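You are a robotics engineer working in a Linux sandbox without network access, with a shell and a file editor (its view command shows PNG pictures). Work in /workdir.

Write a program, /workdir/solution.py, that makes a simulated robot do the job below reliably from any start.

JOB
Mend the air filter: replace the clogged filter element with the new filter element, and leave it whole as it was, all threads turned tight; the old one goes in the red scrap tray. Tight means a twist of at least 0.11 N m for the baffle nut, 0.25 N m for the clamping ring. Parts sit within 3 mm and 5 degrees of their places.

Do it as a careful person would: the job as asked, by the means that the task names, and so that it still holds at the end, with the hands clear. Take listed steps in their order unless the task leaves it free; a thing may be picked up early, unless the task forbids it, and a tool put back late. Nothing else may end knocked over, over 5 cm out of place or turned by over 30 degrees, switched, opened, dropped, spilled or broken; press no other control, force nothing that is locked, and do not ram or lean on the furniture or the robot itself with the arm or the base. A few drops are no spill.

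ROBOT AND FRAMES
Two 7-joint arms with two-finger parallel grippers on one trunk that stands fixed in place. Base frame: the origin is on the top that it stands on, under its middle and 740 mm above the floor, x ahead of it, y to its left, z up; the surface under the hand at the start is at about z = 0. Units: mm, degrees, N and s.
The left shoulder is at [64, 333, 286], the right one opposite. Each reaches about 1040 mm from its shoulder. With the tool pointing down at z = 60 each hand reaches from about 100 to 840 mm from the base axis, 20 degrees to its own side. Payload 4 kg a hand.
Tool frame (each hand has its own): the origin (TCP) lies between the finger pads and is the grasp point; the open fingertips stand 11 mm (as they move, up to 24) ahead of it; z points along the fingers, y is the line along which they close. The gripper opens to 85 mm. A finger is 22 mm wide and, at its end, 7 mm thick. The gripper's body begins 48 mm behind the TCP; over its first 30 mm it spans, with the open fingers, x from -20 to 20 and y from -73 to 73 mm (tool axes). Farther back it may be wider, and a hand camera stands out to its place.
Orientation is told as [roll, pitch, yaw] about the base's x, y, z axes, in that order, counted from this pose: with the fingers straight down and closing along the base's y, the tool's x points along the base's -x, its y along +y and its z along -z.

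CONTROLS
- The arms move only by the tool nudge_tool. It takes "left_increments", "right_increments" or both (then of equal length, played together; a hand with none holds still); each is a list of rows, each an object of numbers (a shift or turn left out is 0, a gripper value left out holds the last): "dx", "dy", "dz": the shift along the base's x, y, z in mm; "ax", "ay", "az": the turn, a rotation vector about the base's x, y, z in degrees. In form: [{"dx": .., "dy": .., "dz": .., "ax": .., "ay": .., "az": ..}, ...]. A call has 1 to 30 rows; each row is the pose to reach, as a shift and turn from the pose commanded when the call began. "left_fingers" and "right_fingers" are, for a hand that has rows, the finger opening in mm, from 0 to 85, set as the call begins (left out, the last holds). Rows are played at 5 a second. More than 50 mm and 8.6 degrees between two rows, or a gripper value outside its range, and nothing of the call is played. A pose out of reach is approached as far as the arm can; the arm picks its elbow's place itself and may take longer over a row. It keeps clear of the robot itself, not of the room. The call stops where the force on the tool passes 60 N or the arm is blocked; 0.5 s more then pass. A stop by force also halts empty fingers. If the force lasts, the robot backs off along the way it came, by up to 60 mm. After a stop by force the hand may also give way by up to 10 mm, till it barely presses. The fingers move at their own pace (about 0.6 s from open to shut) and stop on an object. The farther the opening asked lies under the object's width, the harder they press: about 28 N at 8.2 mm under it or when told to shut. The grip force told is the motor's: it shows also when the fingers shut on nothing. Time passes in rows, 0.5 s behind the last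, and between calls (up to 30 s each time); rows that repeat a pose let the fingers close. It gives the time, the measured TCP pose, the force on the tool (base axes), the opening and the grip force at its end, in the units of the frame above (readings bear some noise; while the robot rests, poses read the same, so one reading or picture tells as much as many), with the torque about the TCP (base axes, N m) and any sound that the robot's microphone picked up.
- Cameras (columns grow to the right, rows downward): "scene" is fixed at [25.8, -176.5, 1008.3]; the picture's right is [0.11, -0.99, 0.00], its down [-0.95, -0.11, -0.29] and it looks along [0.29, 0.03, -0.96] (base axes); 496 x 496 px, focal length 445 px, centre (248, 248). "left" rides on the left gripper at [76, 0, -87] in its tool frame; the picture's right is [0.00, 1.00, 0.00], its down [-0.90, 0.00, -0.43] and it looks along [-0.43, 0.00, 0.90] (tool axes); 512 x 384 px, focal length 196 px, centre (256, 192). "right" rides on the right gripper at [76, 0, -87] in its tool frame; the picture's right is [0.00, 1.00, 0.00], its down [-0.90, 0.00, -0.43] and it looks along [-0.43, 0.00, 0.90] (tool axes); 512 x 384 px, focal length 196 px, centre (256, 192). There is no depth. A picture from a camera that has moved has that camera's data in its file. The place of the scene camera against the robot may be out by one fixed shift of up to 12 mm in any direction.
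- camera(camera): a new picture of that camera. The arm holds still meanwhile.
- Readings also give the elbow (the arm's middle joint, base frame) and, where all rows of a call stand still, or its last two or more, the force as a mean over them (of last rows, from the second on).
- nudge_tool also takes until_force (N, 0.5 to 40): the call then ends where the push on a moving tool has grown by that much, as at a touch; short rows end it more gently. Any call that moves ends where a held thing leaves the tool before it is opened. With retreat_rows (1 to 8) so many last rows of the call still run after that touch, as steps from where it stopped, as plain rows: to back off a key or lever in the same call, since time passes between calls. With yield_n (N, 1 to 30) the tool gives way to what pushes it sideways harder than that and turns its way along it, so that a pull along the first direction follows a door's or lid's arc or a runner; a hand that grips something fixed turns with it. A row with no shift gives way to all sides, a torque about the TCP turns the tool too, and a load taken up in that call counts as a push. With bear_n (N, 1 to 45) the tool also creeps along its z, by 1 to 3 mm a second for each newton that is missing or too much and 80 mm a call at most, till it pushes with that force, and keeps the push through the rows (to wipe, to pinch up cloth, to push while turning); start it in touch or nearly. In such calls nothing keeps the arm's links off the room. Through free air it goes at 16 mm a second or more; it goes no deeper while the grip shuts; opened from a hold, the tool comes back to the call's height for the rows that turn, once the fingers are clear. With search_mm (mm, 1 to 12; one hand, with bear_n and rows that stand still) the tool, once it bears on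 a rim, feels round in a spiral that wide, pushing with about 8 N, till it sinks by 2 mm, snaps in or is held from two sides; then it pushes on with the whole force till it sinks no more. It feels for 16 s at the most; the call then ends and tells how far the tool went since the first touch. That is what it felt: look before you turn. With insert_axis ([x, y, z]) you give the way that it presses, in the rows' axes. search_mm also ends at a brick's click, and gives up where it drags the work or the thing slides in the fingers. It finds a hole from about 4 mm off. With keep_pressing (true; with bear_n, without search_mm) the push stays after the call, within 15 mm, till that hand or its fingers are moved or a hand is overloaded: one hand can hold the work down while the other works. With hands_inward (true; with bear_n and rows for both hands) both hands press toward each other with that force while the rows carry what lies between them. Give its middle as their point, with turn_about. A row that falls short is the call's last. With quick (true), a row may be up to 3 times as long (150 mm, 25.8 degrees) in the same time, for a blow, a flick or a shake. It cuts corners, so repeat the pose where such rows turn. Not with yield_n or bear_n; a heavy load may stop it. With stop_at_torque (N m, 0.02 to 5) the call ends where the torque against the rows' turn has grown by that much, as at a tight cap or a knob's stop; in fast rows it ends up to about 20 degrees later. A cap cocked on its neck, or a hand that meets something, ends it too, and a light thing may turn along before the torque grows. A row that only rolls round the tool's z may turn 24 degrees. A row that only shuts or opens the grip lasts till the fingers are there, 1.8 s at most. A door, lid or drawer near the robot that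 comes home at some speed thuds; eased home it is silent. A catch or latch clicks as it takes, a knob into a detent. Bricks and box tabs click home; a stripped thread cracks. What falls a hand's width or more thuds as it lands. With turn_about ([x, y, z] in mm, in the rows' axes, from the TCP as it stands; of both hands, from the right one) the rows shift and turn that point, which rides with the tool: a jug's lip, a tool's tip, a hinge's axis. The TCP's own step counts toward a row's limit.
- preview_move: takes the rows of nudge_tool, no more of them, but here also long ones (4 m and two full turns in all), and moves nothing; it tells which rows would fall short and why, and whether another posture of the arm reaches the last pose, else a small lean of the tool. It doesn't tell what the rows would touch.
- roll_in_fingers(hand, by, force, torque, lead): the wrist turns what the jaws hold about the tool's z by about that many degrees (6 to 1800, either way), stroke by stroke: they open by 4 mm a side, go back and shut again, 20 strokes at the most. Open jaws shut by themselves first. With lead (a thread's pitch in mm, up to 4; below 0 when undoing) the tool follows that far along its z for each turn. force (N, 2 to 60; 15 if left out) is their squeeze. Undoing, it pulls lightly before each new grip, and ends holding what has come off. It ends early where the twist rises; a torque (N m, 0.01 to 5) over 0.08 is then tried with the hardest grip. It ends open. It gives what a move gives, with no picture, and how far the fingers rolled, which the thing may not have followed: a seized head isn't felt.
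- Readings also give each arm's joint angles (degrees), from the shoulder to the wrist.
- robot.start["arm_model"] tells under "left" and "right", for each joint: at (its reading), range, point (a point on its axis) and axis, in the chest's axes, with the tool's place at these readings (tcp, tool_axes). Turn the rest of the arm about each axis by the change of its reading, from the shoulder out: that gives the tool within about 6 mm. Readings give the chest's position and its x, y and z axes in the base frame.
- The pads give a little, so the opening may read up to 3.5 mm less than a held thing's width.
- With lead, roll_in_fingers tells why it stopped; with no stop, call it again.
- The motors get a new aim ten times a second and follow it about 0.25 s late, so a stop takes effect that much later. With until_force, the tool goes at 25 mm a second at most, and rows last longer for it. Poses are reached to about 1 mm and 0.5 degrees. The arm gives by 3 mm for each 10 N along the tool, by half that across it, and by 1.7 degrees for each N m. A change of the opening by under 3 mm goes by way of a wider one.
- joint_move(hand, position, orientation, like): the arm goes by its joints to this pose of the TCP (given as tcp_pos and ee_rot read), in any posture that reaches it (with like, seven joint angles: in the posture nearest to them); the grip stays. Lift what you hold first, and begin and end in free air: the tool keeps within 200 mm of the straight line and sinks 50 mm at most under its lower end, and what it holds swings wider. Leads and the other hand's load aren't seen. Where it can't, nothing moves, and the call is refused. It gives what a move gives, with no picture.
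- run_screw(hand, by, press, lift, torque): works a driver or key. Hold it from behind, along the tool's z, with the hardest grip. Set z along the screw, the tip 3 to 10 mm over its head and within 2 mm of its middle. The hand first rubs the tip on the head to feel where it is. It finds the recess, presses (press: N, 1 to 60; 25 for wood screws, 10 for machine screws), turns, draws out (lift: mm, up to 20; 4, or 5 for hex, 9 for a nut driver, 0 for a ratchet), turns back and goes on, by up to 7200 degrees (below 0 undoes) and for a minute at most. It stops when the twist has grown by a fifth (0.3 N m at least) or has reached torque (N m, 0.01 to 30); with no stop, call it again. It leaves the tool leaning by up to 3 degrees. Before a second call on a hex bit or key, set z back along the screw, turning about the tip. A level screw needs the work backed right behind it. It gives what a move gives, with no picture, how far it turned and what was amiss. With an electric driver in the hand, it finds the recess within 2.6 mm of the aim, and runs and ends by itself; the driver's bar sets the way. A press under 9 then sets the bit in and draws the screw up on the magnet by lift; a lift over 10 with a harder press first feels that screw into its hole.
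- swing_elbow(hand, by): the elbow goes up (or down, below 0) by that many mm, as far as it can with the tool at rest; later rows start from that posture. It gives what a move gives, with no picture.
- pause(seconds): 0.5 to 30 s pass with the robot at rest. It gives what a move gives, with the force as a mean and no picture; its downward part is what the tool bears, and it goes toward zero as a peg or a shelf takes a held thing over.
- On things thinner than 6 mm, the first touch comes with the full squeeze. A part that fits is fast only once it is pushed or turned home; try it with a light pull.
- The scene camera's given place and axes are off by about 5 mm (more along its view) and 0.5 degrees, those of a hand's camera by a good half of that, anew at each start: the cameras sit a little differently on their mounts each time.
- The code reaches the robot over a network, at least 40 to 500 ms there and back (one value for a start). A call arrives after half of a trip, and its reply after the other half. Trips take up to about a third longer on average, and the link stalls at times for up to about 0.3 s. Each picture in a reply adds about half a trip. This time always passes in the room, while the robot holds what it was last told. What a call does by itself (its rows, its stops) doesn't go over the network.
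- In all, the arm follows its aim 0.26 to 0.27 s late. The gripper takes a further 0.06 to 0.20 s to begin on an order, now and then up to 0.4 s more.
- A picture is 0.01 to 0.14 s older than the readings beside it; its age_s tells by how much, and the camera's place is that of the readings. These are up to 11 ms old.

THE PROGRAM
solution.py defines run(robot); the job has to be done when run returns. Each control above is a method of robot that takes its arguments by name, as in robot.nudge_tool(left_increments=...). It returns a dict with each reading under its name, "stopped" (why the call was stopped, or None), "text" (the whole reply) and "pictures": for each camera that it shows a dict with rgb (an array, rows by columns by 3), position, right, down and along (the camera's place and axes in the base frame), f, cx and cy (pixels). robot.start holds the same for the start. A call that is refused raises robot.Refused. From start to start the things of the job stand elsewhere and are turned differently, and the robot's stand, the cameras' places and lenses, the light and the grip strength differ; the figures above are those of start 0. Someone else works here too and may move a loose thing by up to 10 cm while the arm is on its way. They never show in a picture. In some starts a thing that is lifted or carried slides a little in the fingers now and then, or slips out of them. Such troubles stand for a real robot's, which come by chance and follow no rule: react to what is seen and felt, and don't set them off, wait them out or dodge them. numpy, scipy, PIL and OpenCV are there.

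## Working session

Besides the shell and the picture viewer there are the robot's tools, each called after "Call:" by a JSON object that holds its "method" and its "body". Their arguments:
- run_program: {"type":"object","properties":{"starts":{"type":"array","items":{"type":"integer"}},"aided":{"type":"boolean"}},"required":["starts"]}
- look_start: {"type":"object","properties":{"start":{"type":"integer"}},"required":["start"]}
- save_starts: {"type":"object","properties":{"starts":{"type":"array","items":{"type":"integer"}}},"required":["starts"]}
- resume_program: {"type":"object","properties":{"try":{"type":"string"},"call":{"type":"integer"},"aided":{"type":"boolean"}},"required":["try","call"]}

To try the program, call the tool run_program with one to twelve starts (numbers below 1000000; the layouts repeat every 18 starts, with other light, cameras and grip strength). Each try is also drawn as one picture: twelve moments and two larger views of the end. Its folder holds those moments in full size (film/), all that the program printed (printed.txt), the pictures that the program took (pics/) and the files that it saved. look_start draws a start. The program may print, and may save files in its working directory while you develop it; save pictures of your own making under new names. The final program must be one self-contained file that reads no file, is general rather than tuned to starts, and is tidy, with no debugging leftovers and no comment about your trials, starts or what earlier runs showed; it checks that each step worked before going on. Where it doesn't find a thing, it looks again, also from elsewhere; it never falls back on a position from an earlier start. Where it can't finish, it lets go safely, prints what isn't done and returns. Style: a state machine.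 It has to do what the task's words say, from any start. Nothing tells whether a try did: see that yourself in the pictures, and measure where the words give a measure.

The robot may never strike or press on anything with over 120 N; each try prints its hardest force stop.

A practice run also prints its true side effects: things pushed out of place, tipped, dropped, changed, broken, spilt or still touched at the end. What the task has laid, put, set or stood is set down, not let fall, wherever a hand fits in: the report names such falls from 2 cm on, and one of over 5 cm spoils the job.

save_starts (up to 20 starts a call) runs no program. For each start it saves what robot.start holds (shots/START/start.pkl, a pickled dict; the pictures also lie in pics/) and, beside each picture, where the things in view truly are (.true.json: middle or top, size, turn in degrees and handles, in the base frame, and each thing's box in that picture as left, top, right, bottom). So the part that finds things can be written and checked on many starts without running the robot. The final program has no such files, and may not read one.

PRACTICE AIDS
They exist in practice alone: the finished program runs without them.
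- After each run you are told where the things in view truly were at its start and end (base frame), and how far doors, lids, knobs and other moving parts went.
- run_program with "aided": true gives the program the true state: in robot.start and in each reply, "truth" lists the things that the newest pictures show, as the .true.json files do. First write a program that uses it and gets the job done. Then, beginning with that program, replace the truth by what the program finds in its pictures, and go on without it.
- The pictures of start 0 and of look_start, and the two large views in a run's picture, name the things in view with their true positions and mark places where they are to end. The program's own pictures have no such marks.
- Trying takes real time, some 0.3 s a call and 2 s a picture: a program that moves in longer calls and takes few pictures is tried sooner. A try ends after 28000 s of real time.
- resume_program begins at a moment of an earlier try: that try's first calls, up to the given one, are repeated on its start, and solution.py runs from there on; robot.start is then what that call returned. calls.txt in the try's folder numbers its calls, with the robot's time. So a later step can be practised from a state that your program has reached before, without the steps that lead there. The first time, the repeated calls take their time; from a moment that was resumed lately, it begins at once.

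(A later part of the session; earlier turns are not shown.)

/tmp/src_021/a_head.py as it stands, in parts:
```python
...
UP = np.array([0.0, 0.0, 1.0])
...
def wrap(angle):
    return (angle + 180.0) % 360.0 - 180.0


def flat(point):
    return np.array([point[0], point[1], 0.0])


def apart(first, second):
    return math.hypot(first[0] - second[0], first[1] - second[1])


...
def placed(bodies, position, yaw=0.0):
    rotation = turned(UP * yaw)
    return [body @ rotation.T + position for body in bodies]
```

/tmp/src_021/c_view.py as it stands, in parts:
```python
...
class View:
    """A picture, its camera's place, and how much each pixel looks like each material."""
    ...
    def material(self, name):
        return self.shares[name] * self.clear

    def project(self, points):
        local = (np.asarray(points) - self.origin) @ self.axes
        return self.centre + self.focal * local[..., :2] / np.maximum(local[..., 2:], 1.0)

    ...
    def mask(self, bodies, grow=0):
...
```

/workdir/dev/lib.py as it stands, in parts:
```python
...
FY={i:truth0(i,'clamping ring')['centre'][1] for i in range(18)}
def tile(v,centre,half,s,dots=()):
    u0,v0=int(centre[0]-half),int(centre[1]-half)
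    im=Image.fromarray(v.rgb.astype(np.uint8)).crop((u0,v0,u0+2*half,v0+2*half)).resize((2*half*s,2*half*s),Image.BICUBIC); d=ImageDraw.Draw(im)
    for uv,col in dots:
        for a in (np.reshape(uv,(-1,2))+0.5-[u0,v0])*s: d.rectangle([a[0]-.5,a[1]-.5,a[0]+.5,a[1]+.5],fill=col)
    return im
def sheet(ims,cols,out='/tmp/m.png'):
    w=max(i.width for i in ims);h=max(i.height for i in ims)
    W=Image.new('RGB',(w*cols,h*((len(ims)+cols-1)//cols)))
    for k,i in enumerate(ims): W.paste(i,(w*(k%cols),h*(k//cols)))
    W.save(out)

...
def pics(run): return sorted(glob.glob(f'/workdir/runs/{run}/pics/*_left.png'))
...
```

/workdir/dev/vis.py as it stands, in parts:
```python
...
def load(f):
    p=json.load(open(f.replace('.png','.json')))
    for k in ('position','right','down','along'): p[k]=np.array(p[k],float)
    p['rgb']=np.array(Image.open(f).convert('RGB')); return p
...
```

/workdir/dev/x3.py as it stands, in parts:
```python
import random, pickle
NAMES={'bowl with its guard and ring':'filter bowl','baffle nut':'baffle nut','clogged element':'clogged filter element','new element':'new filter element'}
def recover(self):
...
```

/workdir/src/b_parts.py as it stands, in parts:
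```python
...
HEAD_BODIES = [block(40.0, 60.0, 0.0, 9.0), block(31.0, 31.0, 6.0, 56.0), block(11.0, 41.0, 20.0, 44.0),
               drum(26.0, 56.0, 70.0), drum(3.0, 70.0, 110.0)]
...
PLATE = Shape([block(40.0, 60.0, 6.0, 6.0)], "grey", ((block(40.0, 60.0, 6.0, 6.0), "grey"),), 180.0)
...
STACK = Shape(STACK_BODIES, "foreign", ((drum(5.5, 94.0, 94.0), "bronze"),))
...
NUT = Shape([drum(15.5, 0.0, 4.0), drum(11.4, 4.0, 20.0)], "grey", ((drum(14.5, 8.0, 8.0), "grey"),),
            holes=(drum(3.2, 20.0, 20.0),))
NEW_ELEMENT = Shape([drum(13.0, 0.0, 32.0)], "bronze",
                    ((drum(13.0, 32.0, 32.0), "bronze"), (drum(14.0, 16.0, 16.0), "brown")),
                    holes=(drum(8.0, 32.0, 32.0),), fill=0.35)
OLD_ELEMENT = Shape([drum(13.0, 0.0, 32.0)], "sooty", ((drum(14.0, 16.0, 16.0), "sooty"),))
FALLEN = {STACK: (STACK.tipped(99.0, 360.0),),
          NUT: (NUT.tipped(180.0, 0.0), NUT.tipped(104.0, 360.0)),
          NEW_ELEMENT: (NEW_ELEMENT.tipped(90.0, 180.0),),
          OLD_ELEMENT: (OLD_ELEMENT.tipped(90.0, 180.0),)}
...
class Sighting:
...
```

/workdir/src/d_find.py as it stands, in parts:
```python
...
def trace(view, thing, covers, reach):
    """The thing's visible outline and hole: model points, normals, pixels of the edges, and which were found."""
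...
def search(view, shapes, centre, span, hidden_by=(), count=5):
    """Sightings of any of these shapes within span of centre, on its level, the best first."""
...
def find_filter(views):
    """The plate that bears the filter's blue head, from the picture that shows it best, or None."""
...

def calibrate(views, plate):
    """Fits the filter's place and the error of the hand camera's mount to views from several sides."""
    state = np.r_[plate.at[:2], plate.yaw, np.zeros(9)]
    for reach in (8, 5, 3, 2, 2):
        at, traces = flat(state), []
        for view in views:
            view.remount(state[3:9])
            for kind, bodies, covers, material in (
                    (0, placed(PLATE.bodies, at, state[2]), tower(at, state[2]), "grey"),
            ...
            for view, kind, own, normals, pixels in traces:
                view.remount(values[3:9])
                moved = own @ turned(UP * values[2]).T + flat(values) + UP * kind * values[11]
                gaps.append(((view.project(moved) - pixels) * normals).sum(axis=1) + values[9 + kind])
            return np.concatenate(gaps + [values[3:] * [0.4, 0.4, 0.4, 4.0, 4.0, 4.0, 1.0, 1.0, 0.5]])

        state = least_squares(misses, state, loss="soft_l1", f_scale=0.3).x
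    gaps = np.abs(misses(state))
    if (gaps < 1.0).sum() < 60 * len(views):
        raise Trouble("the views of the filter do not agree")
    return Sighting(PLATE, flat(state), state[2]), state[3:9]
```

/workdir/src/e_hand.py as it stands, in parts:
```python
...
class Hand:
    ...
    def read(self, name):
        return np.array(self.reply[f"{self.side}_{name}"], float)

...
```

Call:
{"method": "run_program", "body": {"starts": [16,11,19,24,28,4,5,8,12,15,17,36], "aided": true}}

```text
start 16: the program ran to its end; ended at 532 s after 291 calls; force stops 0; side effects: filter clogged was dropped, not set down; picture: runs/022_start16/film.png
truly, at the start (base frame, mm): new filter element middle [306.0, -266.0, 16.0], turned -92.0 degrees; filter bowl middle [200.0, -350.0, 111.0], turned -90.0 degrees; bowl guard middle [200.0, -350.0, 97.0], turned -90.0 degrees; baffle nut middle [200.0, -350.0, 106.0], turned -90.0 degrees; clamping ring middle [200.0, -350.0, 68.0], turned -90.0 degrees; red scrap tray top [260.0, -485.0, 4.0], turned -90.0 degrees; leaflet middle [524.0, -349.0, 133.0], turned -91.0 degrees; scrap tray middle [260.0, -485.0, 13.0], turned -90.0 degrees; piping chart middle [544.0, 100.0, 133.0], turned -90.0 degrees
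truly, at the end (base frame, mm): new filter element middle [279.0, -287.0, 16.0], turned -79.0 degrees; filter bowl middle [201.0, -234.0, 51.0], turned -73.0 degrees; bowl guard middle [200.0, -234.0, 37.0], turned -72.0 degrees; baffle nut middle [260.0, -338.0, 10.0], turned -13.0 degrees; clamping ring middle [200.0, -234.0, 10.0], turned -27.0 degrees; clogged filter element middle [265.0, -488.0, 20.0], turned -71.0 degrees; red scrap tray top [260.0, -485.0, 4.0], turned -90.0 degrees; blue tube plug middle [189.0, -153.0, 7.0], turned -90.0 degrees; black tube plug middle [241.0, -144.0, 7.0], turned -90.0 degrees; black tube plug middle [137.0, -141.0, 7.0], turned -90.0 degrees; blue tube plug middle [85.0, -151.0, 7.0], turned -90.0 degrees; scrap tray middle [260.0, -485.0, 13.0], turned -90.0 degrees; leaflet middle [524.0, -349.0, 133.0], turned -91.0 degrees

start 11: the program ran to its end; ended at 502 s after 298 calls; force stops 0; side effects: filter clogged was dropped, not set down; picture: runs/022_start11/film.png
truly, at the start (base frame, mm): new filter element middle [244.0, -170.0, 16.0], turned 180.0 degrees; filter bowl middle [200.0, -300.0, 111.0], turned -90.0 degrees; bowl guard middle [200.0, -300.0, 97.0], turned -90.0 degrees; baffle nut middle [200.0, -300.0, 106.0], turned -90.0 degrees; clamping ring middle [200.0, -300.0, 68.0], turned -90.0 degrees; red scrap tray top [260.0, -435.0, 4.0], turned -90.0 degrees; piping chart middle [544.0, 150.0, 133.0], turned -90.0 degrees; leaflet middle [514.0, -306.0, 133.0], turned -90.0 degrees; scrap tray middle [260.0, -435.0, 13.0], turned -90.0 degrees; black tube plug middle [241.0, -94.0, 7.0], turned -90.0 degrees
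truly, at the end (base frame, mm): new filter element middle [123.0, -171.0, 13.0], turned -127.0 degrees; filter bowl middle [374.0, -262.0, 24.0], turned -60.0 degrees; bowl guard middle [368.0, -264.0, 26.0], turned -60.0 degrees; baffle nut middle [100.0, -191.0, 10.0], turned -36.0 degrees; clamping ring middle [345.0, -275.0, 30.0], turned -62.0 degrees; clogged filter element middle [292.0, -448.0, 17.0], turned 17.0 degrees; red scrap tray top [258.0, -437.0, 4.0], turned -90.0 degrees; scrap tray middle [258.0, -437.0, 13.0], turned -90.0 degrees; leaflet middle [514.0, -306.0, 133.0], turned -90.0 degrees; black tube plug middle [241.0, -94.0, 7.0], turned -90.0 degrees; blue tube plug middle [189.0, -103.0, 7.0], turned -90.0 degrees; black tube plug middle [137.0, -91.0, 7.0], turned -90.0 degrees; blue tube plug middle [85.0, -101.0, 7.0], turned -90.0 degrees

start 19: the program ran to its end; ended at 417 s after 191 calls; force stops 0; side effects: filter clogged was dropped, not set down; picture: runs/022_start19/film.png
truly, at the start (base frame, mm): new filter element middle [299.0, -264.0, 16.0], turned 162.0 degrees; filter bowl middle [200.0, -250.0, 111.0], turned -90.0 degrees; bowl guard middle [200.0, -250.0, 97.0], turned -90.0 degrees; baffle nut middle [200.0, -250.0, 106.0], turned -90.0 degrees; clamping ring middle [200.0, -250.0, 68.0], turned -90.0 degrees; red scrap tray top [260.0, -385.0, 4.0], turned -90.0 degrees; leaflet middle [518.0, -241.0, 133.0], turned -90.0 degrees; piping chart middle [544.0, 200.0, 133.0], turned -90.0 degrees; scrap tray middle [260.0, -385.0, 13.0], turned -90.0 degrees; black tube plug middle [241.0, -44.0, 7.0], turned -90.0 degrees; blue tube plug middle [189.0, -53.0, 7.0], turned -90.0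 degrees
truly, at the end (base frame, mm): new filter element middle [299.0, -264.0, 16.0], turned 162.0 degrees; filter bowl middle [71.0, -170.0, 51.0], turned -42.0 degrees; bowl guard middle [71.0, -169.0, 37.0], turned -44.0 degrees; baffle nut middle [340.0, -178.0, 10.0], turned -163.0 degrees; clamping ring middle [71.0, -169.0, 10.0], turned -6.0 degrees; clogged filter element middle [260.0, -380.0, 20.0], turned 31.0 degrees; red scrap tray top [260.0, -385.0, 4.0], turned -90.0 degrees; scrap tray middle [260.0, -385.0, 13.0], turned -90.0 degrees; leaflet middle [518.0, -241.0, 133.0], turned -90.0 degrees; blue tube plug middle [189.0, -53.0, 7.0], turned -90.0 degrees; black tube plug middle [137.0, -41.0, 7.0], turned -90.0 degrees
scrap_old: a pose was out of the arm's reach

start 24: the program ran to its end; ended at 378 s after 195 calls; force stops 0; side effects: filter clogged was dropped, not set down; picture: runs/022_start24/film.png
truly, at the start (base frame, mm): new filter element middle [95.0, -235.0, 16.0], turned -46.0 degrees; filter bowl middle [200.0, -250.0, 111.0], turned -90.0 degrees; bowl guard middle [200.0, -250.0, 97.0], turned -90.0 degrees; baffle nut middle [200.0, -250.0, 106.0], turned -90.0 degrees; clamping ring middle [200.0, -250.0, 68.0], turned -90.0 degrees; red scrap tray top [260.0, -385.0, 4.0], turned -90.0 degrees; leaflet middle [530.0, -258.0, 133.0], turned -89.0 degrees; scrap tray middle [260.0, -385.0, 13.0], turned -90.0 degrees
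truly, at the end (base frame, mm): new filter element middle [95.0, -235.0, 16.0], turned -46.0 degrees; filter bowl middle [340.0, -250.0, 51.0], turned -92.0 degrees; bowl guard middle [340.0, -249.0, 37.0], turned -93.0 degrees; baffle nut middle [51.0, -149.0, 10.0], turned -29.0 degrees; clamping ring middle [339.0, -250.0, 10.0], turned -65.0 degrees; clogged filter element middle [252.0, -410.0, 17.0], turned -18.0 degrees; red scrap tray top [258.0, -393.0, 4.0], turned -86.0 degrees; scrap tray middle [258.0, -393.0, 13.0], turned -86.0 degrees; leaflet middle [530.0, -258.0, 133.0], turned -89.0 degrees; blue tube plug middle [189.0, -53.0, 7.0], turned -90.0 degrees; black tube plug middle [137.0, -41.0, 7.0], turned -90.0 degrees; blue tube plug middle [85.0, -51.0, 7.0], turned -90.0 degrees
scrap_old: a pose was out of the arm's reach

start 28: the program ran to its end; ended at 558 s after 300 calls; force stops 0; side effects: filter clogged was dropped, not set down; picture: runs/022_start28/film.png
truly, at the start (base frame, mm): new filter element middle [74.0, -202.0, 16.0], turned -51.0 degrees; filter bowl middle [200.0, -200.0, 111.0], turned -90.0 degrees; bowl guard middle [200.0, -200.0, 97.0], turned -90.0 degrees; baffle nut middle [200.0, -200.0, 106.0], turned -90.0 degrees; clamping ring middle [200.0, -200.0, 68.0], turned -90.0 degrees; clogged filter element middle [200.0, -200.0, 80.0], turned -90.0 degrees; red scrap tray top [260.0, -335.0, 4.0], turned -90.0 degrees; leaflet middle [529.0, -195.0, 133.0], turned -90.0 degrees; scrap tray middle [260.0, -335.0, 13.0], turned -90.0 degrees; black tube plug middle [241.0, 6.0, 7.0], turned -90.0 degrees; piping chart middle [544.0, 250.0, 133.0], turned -90.0 degrees
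truly, at the end (base frame, mm): new filter element middle [147.0, -197.0, 16.0], turned -57.0 degrees; filter bowl middle [328.0, -202.0, 25.0], turned -86.0 degrees; bowl guard middle [315.0, -202.0, 28.0], turned -85.0 degrees; baffle nut middle [17.0, -170.0, 10.0], turned -117.0 degrees; clamping ring middle [314.0, -202.0, 30.0], turned -100.0 degrees; clogged filter element middle [253.0, -313.0, 20.0], turned -88.0 degrees; red scrap tray top [260.0, -335.0, 4.0], turned -90.0 degrees; scrap tray middle [260.0, -335.0, 13.0], turned -90.0 degrees; leaflet middle [529.0, -195.0, 133.0], turned -90.0 degrees; black tube plug middle [241.0, 6.0, 7.0], turned -90.0 degrees; blue tube plug middle [189.0, -3.0, 7.0], turned -90.0 degrees; black tube plug middle [137.0, 9.0, 7.0], turned -90.0 degrees

start 4: the program ran to its end; ended at 451 s after 225 calls; force stops 0; side effects: filter clogged was dropped, not set down; picture: runs/022_start4/film.png
truly, at the start (base frame, mm): new filter element middle [267.0, -163.0, 16.0], turned 8.0 degrees; filter bowl middle [200.0, -250.0, 111.0], turned -90.0 degrees; bowl guard middle [200.0, -250.0, 97.0], turned -90.0 degrees; baffle nut middle [200.0, -250.0, 106.0], turned -90.0 degrees; clamping ring middle [200.0, -250.0, 68.0], turned -90.0 degrees; red scrap tray top [260.0, -385.0, 4.0], turned -90.0 degrees; leaflet middle [533.0, -253.0, 133.0], turned -91.0 degrees
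truly, at the end (base frame, mm): new filter element middle [267.0, -163.0, 16.0], turned 8.0 degrees; filter bowl middle [341.0, -248.0, 51.0], turned -93.0 degrees; bowl guard middle [340.0, -248.0, 37.0], turned -94.0 degrees; baffle nut middle [80.0, -181.0, 10.0], turned -30.0 degrees; clamping ring middle [341.0, -248.0, 10.0], turned -72.0 degrees; clogged filter element middle [75.0, -451.0, 13.0], turned 74.0 degrees; red scrap tray top [260.0, -385.0, 4.0], turned -90.0 degrees; scrap tray middle [260.0, -385.0, 13.0], turned -90.0 degrees; leaflet middle [533.0, -253.0, 133.0], turned -91.0 degrees; blue tube plug middle [189.0, -53.0, 7.0], turned -90.0 degrees; black tube plug middle [241.0, -44.0, 7.0], turned -90.0 degrees; black tube plug middle [137.0, -41.0, 7.0], turned -90.0 degrees; blue tube plug middle [85.0, -51.0, 7.0], turned -90.0 degrees
remove_stack: the ring still holds the bowl
scrap_old: a pose was out of the arm's reach

start 5: the program ran to its end; ended at 535 s after 329 calls; force stops 0; side effects: filter clogged was dropped, not set down; picture: runs/022_start5/film.png
truly, at the start (base frame, mm): new filter element middle [346.0, -195.0, 16.0], turned -116.0 degrees; filter bowl middle [200.0, -250.0, 111.0], turned -90.0 degrees; bowl guard middle [200.0, -250.0, 97.0], turned -90.0 degrees; baffle nut middle [200.0, -250.0, 106.0], turned -90.0 degrees; clamping ring middle [200.0, -250.0, 68.0], turned -90.0 degrees; clogged filter element middle [200.0, -250.0, 80.0], turned -90.0 degrees; red scrap tray top [260.0, -385.0, 4.0], turned -90.0 degrees; scrap tray middle [260.0, -385.0, 13.0], turned -90.0 degrees; leaflet middle [537.0, -258.0, 133.0], turned -90.0 degrees
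truly, at the end (base frame, mm): new filter element middle [261.0, -238.0, 16.0], turned -104.0 degrees; filter bowl middle [136.0, -124.0, 23.0], turned -57.0 degrees; bowl guard middle [127.0, -130.0, 26.0], turned -57.0 degrees; baffle nut middle [314.0, -274.0, 10.0], turned 2.0 degrees; clamping ring middle [111.0, -141.0, 30.0], turned -66.0 degrees; clogged filter element middle [275.0, -416.0, 17.0], turned 103.0 degrees; red scrap tray top [258.0, -391.0, 4.0], turned -90.0 degrees; blue tube plug middle [85.0, -51.0, 7.0], turned -90.0 degrees; black tube plug middle [137.0, -41.0, 7.0], turned -90.0 degrees; blue tube plug middle [189.0, -53.0, 7.0], turned -90.0 degrees; black tube plug middle [241.0, -44.0, 7.0], turned -90.0 degrees; scrap tray middle [258.0, -391.0, 13.0], turned -90.0 degrees
remove_stack: the ring still holds the bowl

start 8: the program ran to its end; ended at 571 s after 320 calls; force stops 0; side effects: filter clogged was dropped, not set down; picture: runs/022_start8/film.png
truly, at the start (base frame, mm): new filter element middle [239.0, -307.0, 16.0], turned 140.0 degrees; filter bowl middle [200.0, -200.0, 111.0], turned -90.0 degrees; bowl guard middle [200.0, -200.0, 97.0], turned -90.0 degrees; baffle nut middle [200.0, -200.0, 106.0], turned -90.0 degrees; clamping ring middle [200.0, -200.0, 68.0], turned -90.0 degrees; red scrap tray top [309.0, -193.0, 4.0], turned -27.0 degrees; leaflet middle [515.0, -194.0, 133.0], turned -91.0 degrees; scrap tray middle [309.0, -193.0, 13.0], turned -27.0 degrees; black tube plug middle [241.0, 6.0, 7.0], turned -90.0 degrees
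truly, at the end (base frame, mm): new filter element middle [229.0, -281.0, 16.0], turned 150.0 degrees; filter bowl middle [58.0, -156.0, 51.0], turned -135.0 degrees; bowl guard middle [58.0, -156.0, 37.0], turned -135.0 degrees; baffle nut middle [43.0, 22.0, 10.0], turned -27.0 degrees; clamping ring middle [59.0, -156.0, 10.0], turned -73.0 degrees; clogged filter element middle [326.0, -177.0, 17.0], turned -82.0 degrees; red scrap tray top [309.0, -193.0, 4.0], turned -27.0 degrees; blue tube plug middle [86.0, -1.0, 7.0], turned -76.0 degrees; black tube plug middle [137.0, 9.0, 7.0], turned -90.0 degrees; blue tube plug middle [189.0, -3.0, 7.0], turned -90.0 degrees; black tube plug middle [241.0, 6.0, 7.0], turned -90.0 degrees; scrap tray middle [309.0, -193.0, 13.0], turned -27.0 degrees

start 12: the program ran to its end; ended at 600 s after 338 calls; force stops 0; side effects: filter clogged was dropped, not set down; picture: runs/022_start12/film.png
truly, at the start (base frame, mm): new filter element middle [293.0, -229.0, 16.0], turned 10.0 degrees; filter bowl middle [200.0, -250.0, 111.0], turned -90.0 degrees; bowl guard middle [200.0, -250.0, 97.0], turned -90.0 degrees; baffle nut middle [200.0, -250.0, 106.0], turned -90.0 degrees; clamping ring middle [200.0, -250.0, 68.0], turned -90.0 degrees; red scrap tray top [260.0, -385.0, 4.0], turned -90.0 degrees; scrap tray middle [260.0, -385.0, 13.0], turned -90.0 degrees
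truly, at the end (base frame, mm): new filter element middle [277.0, -232.0, 16.0], turned 11.0 degrees; filter bowl middle [121.0, -196.0, 51.0], turned -129.0 degrees; bowl guard middle [121.0, -196.0, 37.0], turned -129.0 degrees; baffle nut middle [355.0, -172.0, 10.0], turned 152.0 degrees; clamping ring middle [121.0, -197.0, 10.0], turned -106.0 degrees; clogged filter element middle [252.0, -359.0, 20.0], turned -85.0 degrees; red scrap tray top [260.0, -385.0, 4.0], turned -90.0 degrees; blue tube plug middle [85.0, -51.0, 7.0], turned -90.0 degrees; black tube plug middle [137.0, -41.0, 7.0], turned -90.0 degrees; blue tube plug middle [189.0, -53.0, 7.0], turned -90.0 degrees; black tube plug middle [241.0, -44.0, 7.0], turned -90.0 degrees; scrap tray middle [260.0, -385.0, 13.0], turned -90.0 degrees; leaflet middle [529.0, -245.0, 133.0], turned -90.0 degrees
remove_stack: the ring still holds the bowl

start 15: the program ran to its end; ended at 221 s after 105 calls; force stops 0; side effects: none; picture: runs/022_start15/film.png
truly, at the start (base frame, mm): new filter element middle [39.0, -232.0, 16.0], turned 23.0 degrees; filter bowl middle [200.0, -250.0, 111.0], turned -90.0 degrees; bowl guard middle [200.0, -250.0, 97.0], turned -90.0 degrees; baffle nut middle [200.0, -250.0, 106.0], turned -90.0 degrees; clamping ring middle [200.0, -250.0, 68.0], turned -90.0 degrees; red scrap tray top [260.0, -385.0, 4.0], turned -90.0 degrees; leaflet middle [520.0, -245.0, 133.0], turned -92.0 degrees; scrap tray middle [260.0, -385.0, 13.0], turned -90.0 degrees
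truly, at the end (base frame, mm): new filter element middle [39.0, -232.0, 16.0], turned 23.0 degrees; filter bowl middle [200.0, -250.0, 111.0], turned -90.0 degrees; bowl guard middle [200.0, -249.0, 97.0], turned -90.0 degrees; baffle nut middle [200.0, -250.0, 106.0], turned -90.0 degrees; clamping ring middle [200.0, -250.0, 74.0], turned -37.0 degrees; red scrap tray top [260.0, -385.0, 4.0], turned -90.0 degrees; scrap tray middle [260.0, -385.0, 13.0], turned -90.0 degrees; blue tube plug middle [189.0, -53.0, 7.0], turned -90.0 degrees; black tube plug middle [241.0, -44.0, 7.0], turned -90.0 degrees; black tube plug middle [137.0, -41.0, 7.0], turned -90.0 degrees; blue tube plug middle [85.0, -51.0, 7.0], turned -90.0 degrees; leaflet middle [520.0, -245.0, 133.0], turned -92.0 degrees
remove_stack: stopped in row 7 (left hand): the held thing left the tool; the commanded pose is now the measured one

start 17: the program ran to its end; ended at 527 s after 308 calls; force stops 0; side effects: none; picture: runs/022_start17/film.png
truly, at the start (base frame, mm): new filter element middle [230.0, -141.0, 16.0], turned -13.0 degrees; filter bowl middle [200.0, -250.0, 111.0], turned -90.0 degrees; bowl guard middle [200.0, -250.0, 97.0], turned -90.0 degrees; baffle nut middle [200.0, -250.0, 106.0], turned -90.0 degrees; clamping ring middle [200.0, -250.0, 68.0], turned -90.0 degrees; red scrap tray top [260.0, -385.0, 4.0], turned -90.0 degrees; leaflet middle [501.0, -248.0, 133.0], turned -96.0 degrees; piping chart middle [544.0, 200.0, 133.0], turned -90.0 degrees; scrap tray middle [260.0, -385.0, 13.0], turned -90.0 degrees; black tube plug middle [241.0, -44.0, 7.0], turned -90.0 degrees; blue tube plug middle [189.0, -53.0, 7.0], turned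 -90.0 degrees
truly, at the end (base frame, mm): new filter element middle [215.0, -166.0, 16.0], turned -23.0 degrees; filter bowl middle [68.0, -175.0, 51.0], turned -38.0 degrees; bowl guard middle [68.0, -176.0, 37.0], turned -38.0 degrees; baffle nut middle [337.0, -203.0, 14.0], turned 21.0 degrees; clamping ring middle [68.0, -176.0, 10.0], turned 3.0 degrees; clogged filter element middle [200.0, -249.0, 80.0], turned -86.0 degrees; red scrap tray top [260.0, -385.0, 4.0], turned -90.0 degrees; blue tube plug middle [85.0, -51.0, 7.0], turned -90.0 degrees; black tube plug middle [137.0, -41.0, 7.0], turned -90.0 degrees; blue tube plug middle [189.0, -53.0, 7.0], turned -90.0 degrees; black tube plug middle [241.0, -44.0, 7.0], turned -90.0 degrees; scrap tray middle [260.0, -385.0, 13.0], turned -90.0 degrees; leaflet middle [501.0, -248.0, 133.0], turned -96.0 degrees

start 36: the program ran to its end; ended at 23 s after 24 calls; force stops 0; side effects: none; picture: runs/022_start36/film.png
truly, at the start (base frame, mm): new filter element middle [288.0, -291.0, 16.0], turned 36.0 degrees; filter bowl middle [200.0, -250.0, 111.0], turned -90.0 degrees; bowl guard middle [200.0, -250.0, 97.0], turned -90.0 degrees; baffle nut middle [200.0, -250.0, 106.0], turned -90.0 degrees; clamping ring middle [200.0, -250.0, 68.0], turned -90.0 degrees; red scrap tray top [260.0, -385.0, 4.0], turned -90.0 degrees; leaflet middle [509.0, -246.0, 133.0], turned -93.0 degrees; piping chart middle [544.0, 200.0, 133.0], turned -90.0 degrees; scrap tray middle [260.0, -385.0, 13.0], turned -90.0 degrees; black tube plug middle [241.0, -44.0, 7.0], turned -90.0 degrees; blue tube plug middle [189.0, -53.0, 7.0], turned -90.0 degrees
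truly, at the end (base frame, mm): new filter element middle [288.0, -291.0, 16.0], turned 36.0 degrees; filter bowl middle [200.0, -250.0, 111.0], turned -90.0 degrees; bowl guard middle [200.0, -250.0, 97.0], turned -90.0 degrees; baffle nut middle [200.0, -250.0, 106.0], turned -90.0 degrees; clamping ring middle [200.0, -250.0, 68.0], turned -90.0 degrees; red scrap tray top [260.0, -385.0, 4.0], turned -90.0 degrees; black tube plug middle [241.0, -44.0, 7.0], turned -90.0 degrees; leaflet middle [509.0, -246.0, 133.0], turned -93.0 degrees; blue tube plug middle [189.0, -53.0, 7.0], turned -90.0 degrees; black tube plug middle [137.0, -41.0, 7.0], turned -90.0 degrees; blue tube plug middle [85.0, -51.0, 7.0], turned -90.0 degrees; piping chart middle [544.0, 200.0, 133.0], turned -90.0 degrees
survey: the views of the filter do not agree
```

```bash
cd /workdir; for d in runs/022_*; do echo "$(basename $d): $(grep '^## ' $d/log.txt | grep -v STATE | sed 's/## //; s/with its guard and ring//; s/filter element//; s/landed [a-z ]*/->/; s/\.0//g; s/drop //; s/  */ /g' | cut -c1-95 | tr '\n' '|')"; done; grep -h 'out of reach' runs/022_*/log.txt | cut -c1-220; for s in 15 17; do grep -B2 'left the tool' runs/022_start$s/log.txt | head -3 | cut -c1-200; done
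```

```text
022_start11: clogged element at [ 211. -319. 169.]|->[292, -448, 17] 17 90|baffle nut at [ 100. -190. 107.]|->[100, -191, 10] -36 0|new element at [ 226. -223. 172.]|->[123, -171, 13] -127 90|bowl at [ 308. -300. 210.]|->[374, -262, 24] -60 98 ([368, -264, 26], 98) ([345, -275, 30], 92)|
022_start12: remove_stack: the ring still holds the bowl|clogged element at [ 250. -354. 178.]|->[252, -359, 20] -85 0|baffle nut at [ 359. -172. 167.]|->[355, -172, 10] 152 0|new element at [ 283. -232. 171.]|->[277, -232, 16] 11 0|bowl at [ 121. -198. 169.]|->[121, -196, 51] -129 0 ([121, -196, 37], 0) ([121, -197, 10], 0)|
022_start15: remove_stack: stopped in row 7 (left hand): the held thing left the tool; the commanded pose is|
022_start16: clogged element at [ 261. -479. 177.]|->|baffle nut at [ 269. -336. 166.]|->[260, -338, 10] -13 0|new element at [ 287. -281. 173.]|->[279, -287, 16] -79 0|bowl at [ 200. -229. 224.]|->[201, -234, 51] -73 0 ([200, -234, 37], 0) ([200, -234, 10], 0)|
022_start17: clogged element at [ 202. -249. 177.]|->[200, -249, 80] -86 0|baffle nut at [ 249. -252. 166.]|->[337, -203, 14] 21 104|new element at [ 229. -142. 171.]|->[215, -166, 16] -23 0|bowl at [ 70. -172. 183.]|->[68, -175, 51] -38 0 ([68, -176, 37], 0) ([68, -176, 10], 0)|
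022_start19: clogged element at [ 258. -374. 134.]|scrap_old: a pose was out of the arm's reach|
022_start24: clogged element at [ 221. -293. 160.]|scrap_old: a pose was out of the arm's reach|
022_start28: clogged element at [ 237. -281. 175.]|->[253, -313, 20] -88 0|baffle nut at [ 133. -141. 166.]|->[17, -170, 10] -117 180|new element at [ 127. -200. 172.]|->[147, -197, 16] -57 0|bowl at [ 285. -201. 212.]|->[328, -202, 25] -86 103 ([315, -202, 28], 104) ([314, -202, 30], 116)|
022_start36: survey: the views of the filter do not agree|
022_start4: remove_stack: the ring still holds the bowl|clogged element at [ 220. -294. 159.]|scrap_old: a pose was out of the arm's reach|
022_start5: remove_stack: the ring still holds the bowl|clogged element at [ 212. -271. 169.]|->[275, -416, 17] 103 90|baffle nut at [ 312. -274. 107.]|->[314, -274, 10] 2 0|new element at [ 299. -213. 171.]|->[261, -238, 16] -104 0|bowl at [ 72. -170. 158.]|->[136, -124, 23] -57 99 ([127, -130, 26], 99) ([111, -141, 30], 97)|
022_start8: clogged element at [ 211. -201. 176.]|->[326, -177, 17] -82 90|baffle nut at [ 168. -153. 167.]|->[43, 22, 10] -27 180|new element at [ 240. -308. 142.]|->[229, -281, 16] 150 0|bowl at [ 62. -160. 158.]|->[58, -156, 51] -135 0 ([58, -156, 37], 0) ([59, -156, 10], 0)|
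190 416 scrap_old [260.5,-380.4,179.8] [0.2,-8.1,-119.2] w 59.9 F [-0.6,0.6,-0.4] Tz 0.01 left hand out of reach, approached as far as the arm can: row 3 (row 3: joint 4 at its end
194 378 scrap_old [263.3,-380.4,178.6] [0.2,-8.2,-119.0] w 60.1 F [0.8,0.1,1.2] Tz 0.0 left hand out of reach, approached as far as the arm can: row 2 (row 2: joint 4 at its end
224 450 scrap_old [259.5,-381.2,179.5] [0.3,-8.0,-119.2] w 60.0 F [0.1,0.1,0.3] Tz 0.02 left hand out of reach, approached as far as the arm can: row 2 (row 2: joint 4 at its end
102 216 take_from_filter>close_on>fingers [200.0,-249.7,147.1] [-0.2,0.2,88.6] w 40.0 F [0.6,-0.3,-0.2] Tz 0.01
103 218 remove_stack>take_from_filter>lift [200.2,-248.7,156.8] [-0.2,0.2,88.6] w 40.0 F [0.4,-0.7,-0.4] Tz -0.02 filbow[200,-249,121,-90,0] bowgua[200,-249,107,-90,0] clarin[200,-250,78,-39,0]
104 220 remove_stack>take_from_filter>lift [200.7,-249.2,214.2] [-0.2,0.1,88.6] w 27.8 F [0.0,0.4,0.5] Tz 0.0 filbow[200,-250,111,-90,0] bowgua[200,-249,97,-90,0] clarin[200,-250,74,-37,0] stopped in 
```

```bash
cd /workdir; for s in 4 12; do grep -B14 'ring still' runs/022_start$s/log.txt | grep -E 'is_fast|swing_round_ring.*clarin|fingers.*clarin|lift' | cut -c1-160;  done; cat > /tmp/t1.py <<'EOF'
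exec(open('/workdir/dev/lib.py').read())
for run in ('022_start36',):
    fs=pics(run)[1:8]
    views=[View(vis.load(f),85.0) for f in fs]
    plate=find_filter(views); print(plate.at,plate.score)
    src=open('/workdir/src/d_find.py').read()
    src=src[src.index('def calibrate'):].replace("    if (gaps < 1.0)","    print((gaps<1).sum(), len(gaps), [len(t[2]) for t in traces], state)\n    if 0 and (gaps < 1.0)")
    exec(src); calibrate(views,plate)
    for v in views:
        p=find_filter([v]); print(p and (p.at,p.score), [ (s.at[:2],round(s.score,2), v.material('blue')[v.mask(placed(HEAD_BODIES[1:2], s.at, s.yaw))].mean()) for s in search(v,[PLATE],np.array([200.,-250,0]),30,tower)][:1])
    sheet([Image.open(f).convert('RGB') for f in fs[1:4]],3)
EOF
python3 /tmp/t1.py
```

```text
91 187 remove_stack>take_from_filter>lift [198.9,-250.6,152.4] [0.0,0.0,88.4] w 40.1 F [0.5,-0.4,-1.6] Tz -0.01 filbow[199,-250,116,-90,0] bowgua[199,-250,102,-
92 188 remove_stack>take_from_filter>lift [199.3,-251.4,147.2] [0.0,-0.1,88.4] w 40.1 F [0.8,1.1,3.2] Tz 0.04 filbow[199,-251,111,-90,0] bowgua[199,-251,97,-90,
90 182 undo_ring>leave_ring>fingers [198.5,-245.7,86.3] [-1.0,62.3,104.6] w 80.0 F [-0.3,0.2,-0.6] Tz 0.0 clarin[200,-250,74,-66,0]
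102 208 remove_stack>take_from_filter>lift [199.8,-249.3,151.9] [0.0,-0.1,88.4] w 40.1 F [0.1,-0.1,-0.9] Tz -0.01 filbow[200,-250,117,-90,0] bowgua[200,-250,103
103 209 remove_stack>take_from_filter>lift [199.9,-249.6,146.6] [0.0,-0.2,88.4] w 40.1 F [0.1,-0.1,-1.0] Tz 0.02 filbow[200,-250,112,-90,0] bowgua[200,-250,98,-
[358.75 -26.67   0.  ] 0.9960382323541169
415 416 [45, 0, 51, 0, 23, 0, 89, 0, 67, 0, 74, 0, 58, 0] [360.41 -33.54   0.01  -1.31  -4.99  -1.85   0.15   0.07   0.18   0.06   0.     0.  ]
(array([ 201.  , -250.25,    0.  ]), 0.9801030213928948) [(array([ 201.  , -250.25]), 0.98, np.float32(0.23300353))]
(array([360.52, -33.45,   0.  ]), 0.9979451435813607) [(array([ 200.55, -249.41]), 0.97, np.float32(0.22471702))]
(array([ 200.22, -249.  ,    0.  ]), 0.9895562934387666) [(array([ 200.22, -249.  ]), 0.99, np.float32(0.19120704))]
(array([ 199.59, -249.48,    0.  ]), 0.9810253249848345) [(array([ 199.59, -249.48]), 0.98, np.float32(0.25543022))]
(array([ 200.37, -250.26,    0.  ]), 0.9858728976715664) [(array([ 200.37, -250.24]), 0.99, np.float32(0.30146322))]
(array([ 200.17, -250.71,    0.  ]), 0.9851552737677349) [(array([ 200.17, -250.71]), 0.99, np.float32(0.30037048))]
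(array([ 198.93, -250.98,    0.  ]), 0.9838738866776342) [(array([ 198.93, -250.98]), 0.98, np.float32(0.33474573))]
```

```bash
cd /workdir; for d in runs/022_* runs/021_*; do echo -n "$(basename $d | cut -c3-):$(sed -n '1,/STATE remove_stack/p' $d/log.txt | grep -o 'clarin\[[^]]*\]' | tail -1 | cut -d, -f3,4)$(grep -q 'ring still\|guard and ring does not' $d/log.txt && echo '(STUCK)') "; done; echo; cat > /tmp/t2.py <<'EOF'
exec(open('/workdir/dev/lib.py').read())
NAMES={'bowl with its guard and ring':'filter bowl','baffle nut':'baffle nut','clogged element':'clogged filter element','new element':'new filter element'}
SH={'filter bowl':STACK,'baffle nut':NUT,'clogged filter element':OLD_ELEMENT,'new filter element':NEW_ELEMENT}
def records():
    for f in sorted(glob.glob('/workdir/runs/022_*/drops.pkl')):
        for k,d in enumerate(pickle.load(open(f,'rb'))):
            t=[t for t in d['truth'] if t['name']==NAMES[d['part']]]
            if t: yield f.split('/')[-2][9:],d,t[0]
if __name__=='__main__':
    ims=[];last=None
    for run,d,t in records():
        if t['tilt']<20 and not (t['name']=='baffle nut' and run in('11','16')): continue
        v=View(d['pic'],d['opening'],d['mount']); S=SH[t['name']]; c=np.array(t['centre'])
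        head=placed(HEAD_BODIES,np.array([200,FY[int(run)%18],0.]))
        res=[]
        for s in (S,)+FALLEN[S]:
            f=search(v,[s],flat(c)+UP*(4 if S is OLD_ELEMENT else 0),40.0,head); res.append(f[0] if f else Sighting(s,np.zeros(3)))
        if last!=(run,t['name']): print(); print(run,t['name'][:5],t['tilt'],end=': ')
        last=(run,t['name']); print(d['kind'][0]+' '.join(f'{r.score*100:.0f}/{min(99,apart(r.at,c)):.0f}'+(f'@{wrap(r.yaw):.0f}' if r.shape.period else '') for r in res),end=' | ')
        if t['tilt']>20 and d['kind']!='far':
            b=min(res,key=lambda r:abs(r.shape.lean-t['tilt'])); half=48 if S is STACK else 24
            pts,nr,px,fd=trace(v,b,head,2) if b.score else (np.zeros((0,3)),0,np.zeros((0,2)),np.zeros(0,bool))
            ims.append(tile(v,v.project(c),half,192//(2*half),[(v.project(pts),'cyan')]))
    sheet(ims,8)
EOF
python3 /tmp/t2.py
```

```text
2_start11:74,-70 2_start12:74,-66(STUCK) 2_start15:74,-39 2_start16:74,-38 2_start17:74,-49 2_start19:74,-53 2_start24:74,-62 2_start28:74,-52 2_start36:68,-90 2_start4:74,161(STUCK) 2_start5:74,-170(STUCK) 2_start8:74,-29 1_start1:74,-48(STUCK) 1_start10:74,-79 1_start11:68,-90 1_start13:74,-72 1_start14:74,-74 1_start16:68,-90 1_start2:74,-42 1_start6:74,-44 1_start7:74,-72 1_start9:74,-50 

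11 clogg 90: f65/4 92/1@107 | n55/2 81/0@107 | n55/3 80/0@107 | n55/2 78/0@107 | 
11 baffl 0: f96/1 76/1 66/2@-167 | n97/1 87/1 63/1@89 | n91/2 80/2 61/4@-105 | n95/2 68/2 67/4@-94 | h92/2 42/6 61/3@-54 | 
11 new f 90: f0/99 0/99@0 | n28/3 85/1@144 | n28/3 84/1@145 | n30/5 83/2@144 | h23/5 57/2@147 | 
11 filte 98: f0/99 52/3@25 | n0/22 61/1@24 | n20/16 63/1@24 | n23/14 64/1@24 | 
16 baffl 0: f92/1 75/1 53/2@-88 | n86/1 74/1 58/2@-159 | n84/1 68/1 49/2@-89 | n80/0 63/0 40/1@84 | h83/0 37/0 70/3@12 | 
17 baffl 104: f18/9 17/5 80/1@-168 | n27/1 24/3 83/1@-168 | n29/1 25/3 86/0@-166 | n20/7 16/3 85/1@-165 | h14/9 16/3 72/1@-170 | 
28 baffl 180: f41/6 87/2 64/1@138 | n84/1 98/1 62/1@177 | n55/2 98/1 74/2@106 | n88/1 97/1 63/3@21 | 
28 filte 103: f0/99 9/39@-88 | n0/41 55/0@1 | n0/41 54/0@1 | n16/22 57/0@1 | 
5 clogg 90: f34/1 87/2@15 | n40/4 88/1@15 | n40/2 91/2@14 | n41/2 92/2@14 | 
5 filte 99: f36/7 68/1@35 | n21/17 69/1@34 | n0/40 69/0@34 | n0/34 71/1@35 | 
8 clogg 90: f54/3 68/1@8 | n56/4 77/1@9 | n55/3 92/1@8 | n62/3 90/1@8 | h54/4 85/1@10 | 
8 baffl 180: f0/48 0/48 0/48@0 | n24/38 19/38 39/41@172 | n26/39 38/1 37/40@172 | n25/41 26/42 35/51@156 | 
```

View /tmp/m.png

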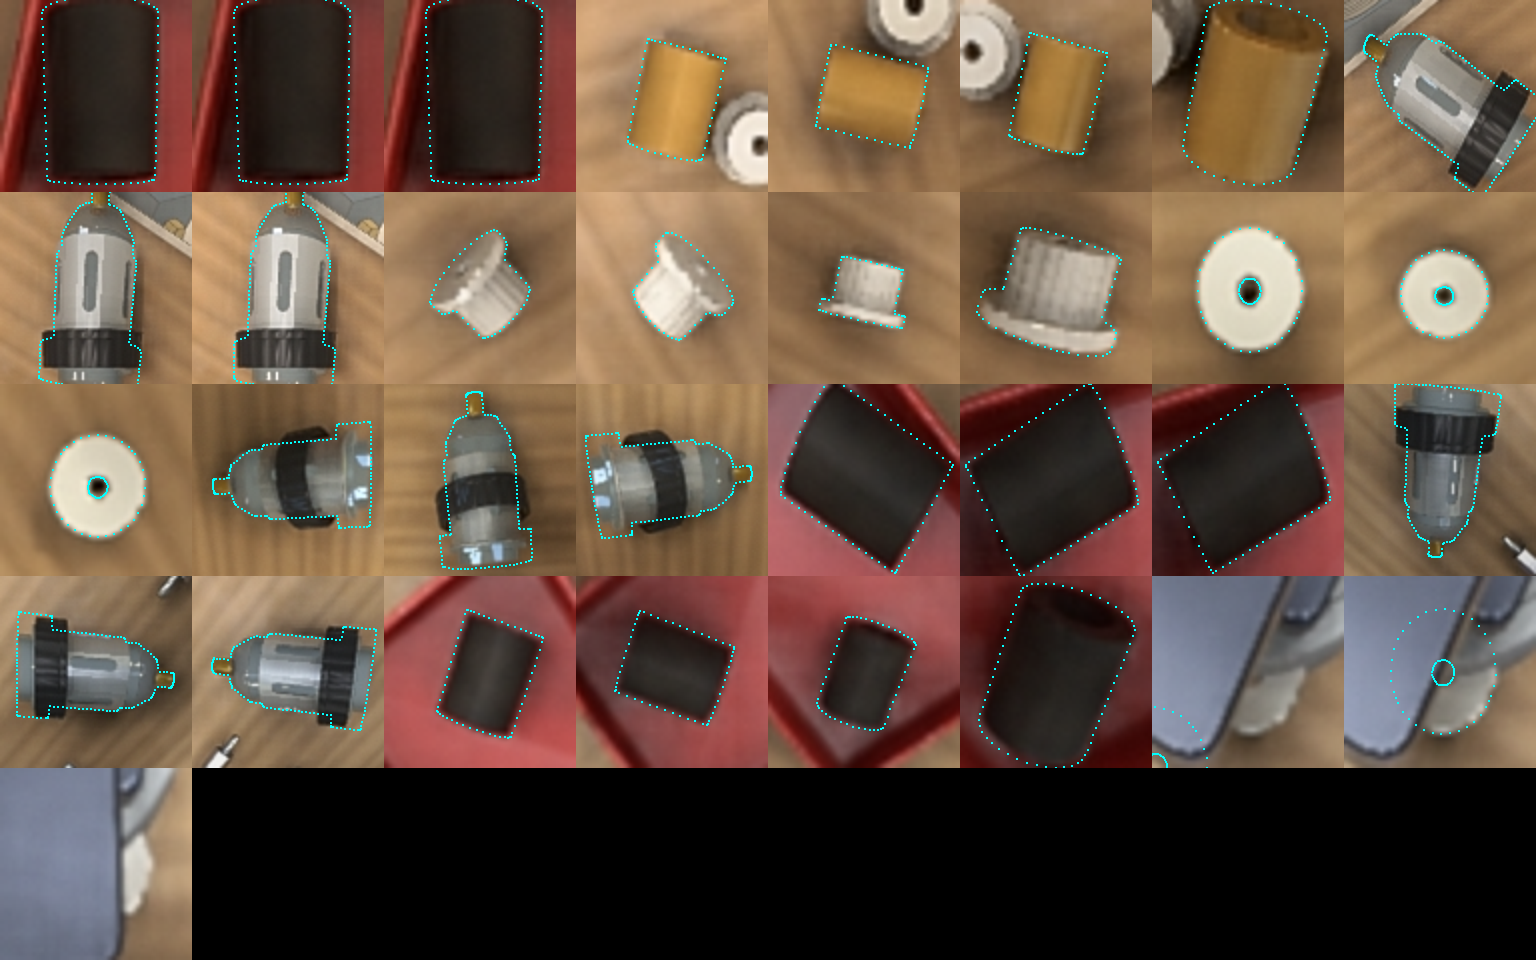

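```bash
cd /workdir; for s in 4 5 12; do echo == $s; sed -n '1,/STATE remove_stack/p' runs/022_start$s/log.txt | grep -B3 -m1 'leave_ring' | cut -c1-150 | cut -d' ' -f1,3-; sed -n '/ring still/,$p' runs/022_start$s/log.txt | sed -n '1,/STATE remove_stack/p' | grep -E 'is_fast|undo_ring>swing' | cut -c1-140 | cut -d' ' -f1,3-; done
```

```text
== 4
76 undo_ring>swing_round_ring [199.0,-246.0,84.5] [0.1,62.2,105.7] w 58.5 F [1.9,-3.4,0.2] Tz 0.06 clarin[200,-250,74,161,0]
77 undo_ring>is_fast [199.0,-246.0,84.6] [0.2,62.1,105.8] w 58.5 F [4.0,-5.5,-4.9] Tz 0.0
78 undo_ring>is_fast [199.0,-246.0,84.6] [0.5,62.2,106.0] w 58.5 F [3.6,-6.4,0.1] Tz 0.01
79 undo_ring>leave_ring>fingers [199.0,-246.0,84.5] [0.4,62.2,106.0] w 80.5 F [0.4,0.2,-0.5] Tz -0.03
104 undo_ring>swing_round_ring [198.8,-245.9,83.2] [-0.6,62.3,104.9] w 58.7 F [2.1,-1.5,0.4] Tz -0.03 filbow[200,-251,111,-90,0] bowgua[
105 undo_ring>is_fast [198.8,-245.9,83.2] [-0.5,62.2,105.0] w 58.7 F [0.3,-2.1,0.8] Tz 0.02 stopped in row 6 (left hand): the force on t
106 undo_ring>is_fast [198.8,-245.9,83.2] [-0.5,62.3,105.0] w 58.7 F [0.7,0.4,0.4] Tz -0.01
109 undo_ring>swing_round_ring [199.3,-246.3,84.3] [-0.6,62.1,104.7] w 59.1 F [-2.1,-0.2,1.7] Tz 0.01 filbow[200,-250,111,-90,0] bowgua[
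110 undo_ring>is_fast [198.6,-245.8,89.4] [-0.6,62.2,104.7] w 59.1 F [-0.3,-0.4,-0.2] Tz -0.02 clarin[200,-249,79,-69,0]
111 undo_ring>is_fast [198.9,-245.9,85.6] [-0.6,62.2,104.7] w 59.1 F [0.8,-1.4,-0.7] Tz -0.01 clarin[200,-250,76,-69,0]
== 5
75 undo_ring>swing_round_ring [198.4,-244.0,83.6] [0.8,62.0,106.3] w 59.6 F [-1.9,3.4,1.8] Tz 0.0 clarin[200,-250,74,-170,0]
76 undo_ring>is_fast [198.4,-244.0,83.6] [0.8,61.7,106.3] w 59.6 F [-2.5,2.2,-5.3] Tz -0.02
77 undo_ring>is_fast [198.5,-244.0,83.6] [0.9,61.7,106.4] w 59.6 F [-2.5,2.4,-3.0] Tz -0.01
78 undo_ring>leave_ring>fingers [198.5,-244.0,83.5] [1.1,61.7,106.5] w 80.6 F [0.6,0.4,-0.3] Tz -0.04
104 undo_ring>swing_round_ring [198.3,-243.6,84.5] [-0.5,62.0,105.0] w 59.0 F [-1.8,3.0,1.2] Tz -0.01 clarin[200,-250,74,-104,0]
105 undo_ring>is_fast [198.3,-243.6,84.5] [-0.5,61.8,105.1] w 59.0 F [0.2,0.2,1.0] Tz -0.04 stopped in row 6 (left hand): the force on t
106 undo_ring>is_fast [198.3,-243.7,84.5] [-0.6,61.8,105.0] w 59.0 F [-0.2,0.7,-0.7] Tz 0.03
109 undo_ring>swing_round_ring [198.6,-243.6,84.8] [-0.5,61.8,104.9] w 58.6 F [0.1,-1.4,2.2] Tz 0.0 filbow[200,-250,111,-90,0] clarin[20
110 undo_ring>is_fast [198.5,-243.4,89.4] [-0.4,61.8,105.0] w 58.6 F [-0.8,-0.8,0.4] Tz -0.03 clarin[200,-249,79,-40,0]
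111 undo_ring>is_fast [198.2,-244.1,84.9] [-0.5,61.7,104.9] w 58.6 F [0.0,-0.6,-3.8] Tz 0.01 clarin[200,-250,74,-40,0]
== 12
87 undo_ring>swing_round_ring [198.6,-245.5,84.4] [-1.1,62.1,104.7] w 58.6 F [-0.9,1.0,1.0] Tz 0.03 clarin[200,-250,74,-66,0]
88 undo_ring>is_fast [198.8,-245.8,89.5] [-1.1,62.2,104.5] w 58.6 F [-0.1,0.0,0.2] Tz -0.02 clarin[200,-251,80,-66,0]
89 undo_ring>is_fast [198.5,-245.7,86.1] [-1.0,62.2,104.6] w 58.6 F [-0.4,1.1,-0.2] Tz 0.01 clarin[200,-250,76,-66,0]
90 undo_ring>leave_ring>fingers [198.5,-245.7,86.3] [-1.0,62.3,104.6] w 80.0 F [-0.3,0.2,-0.6] Tz 0.0 clarin[200,-250,74,-66,0]
115 undo_ring>swing_round_ring [199.2,-246.4,84.9] [0.2,62.3,104.6] w 58.5 F [-0.8,-2.6,0.1] Tz -0.43 clarin[200,-250,74,-64,0]
116 undo_ring>is_fast [200.0,-244.8,89.9] [0.7,62.1,105.9] w 58.5 F [0.9,-0.1,-0.2] Tz 0.02 filbow[200,-249,111,-90,0] bowgua[200,-249,9
117 undo_ring>is_fast [199.7,-245.6,87.1] [0.9,62.3,106.0] w 58.5 F [-0.4,-0.3,1.8] Tz 0.0 clarin[201,-249,77,-63,0]
```

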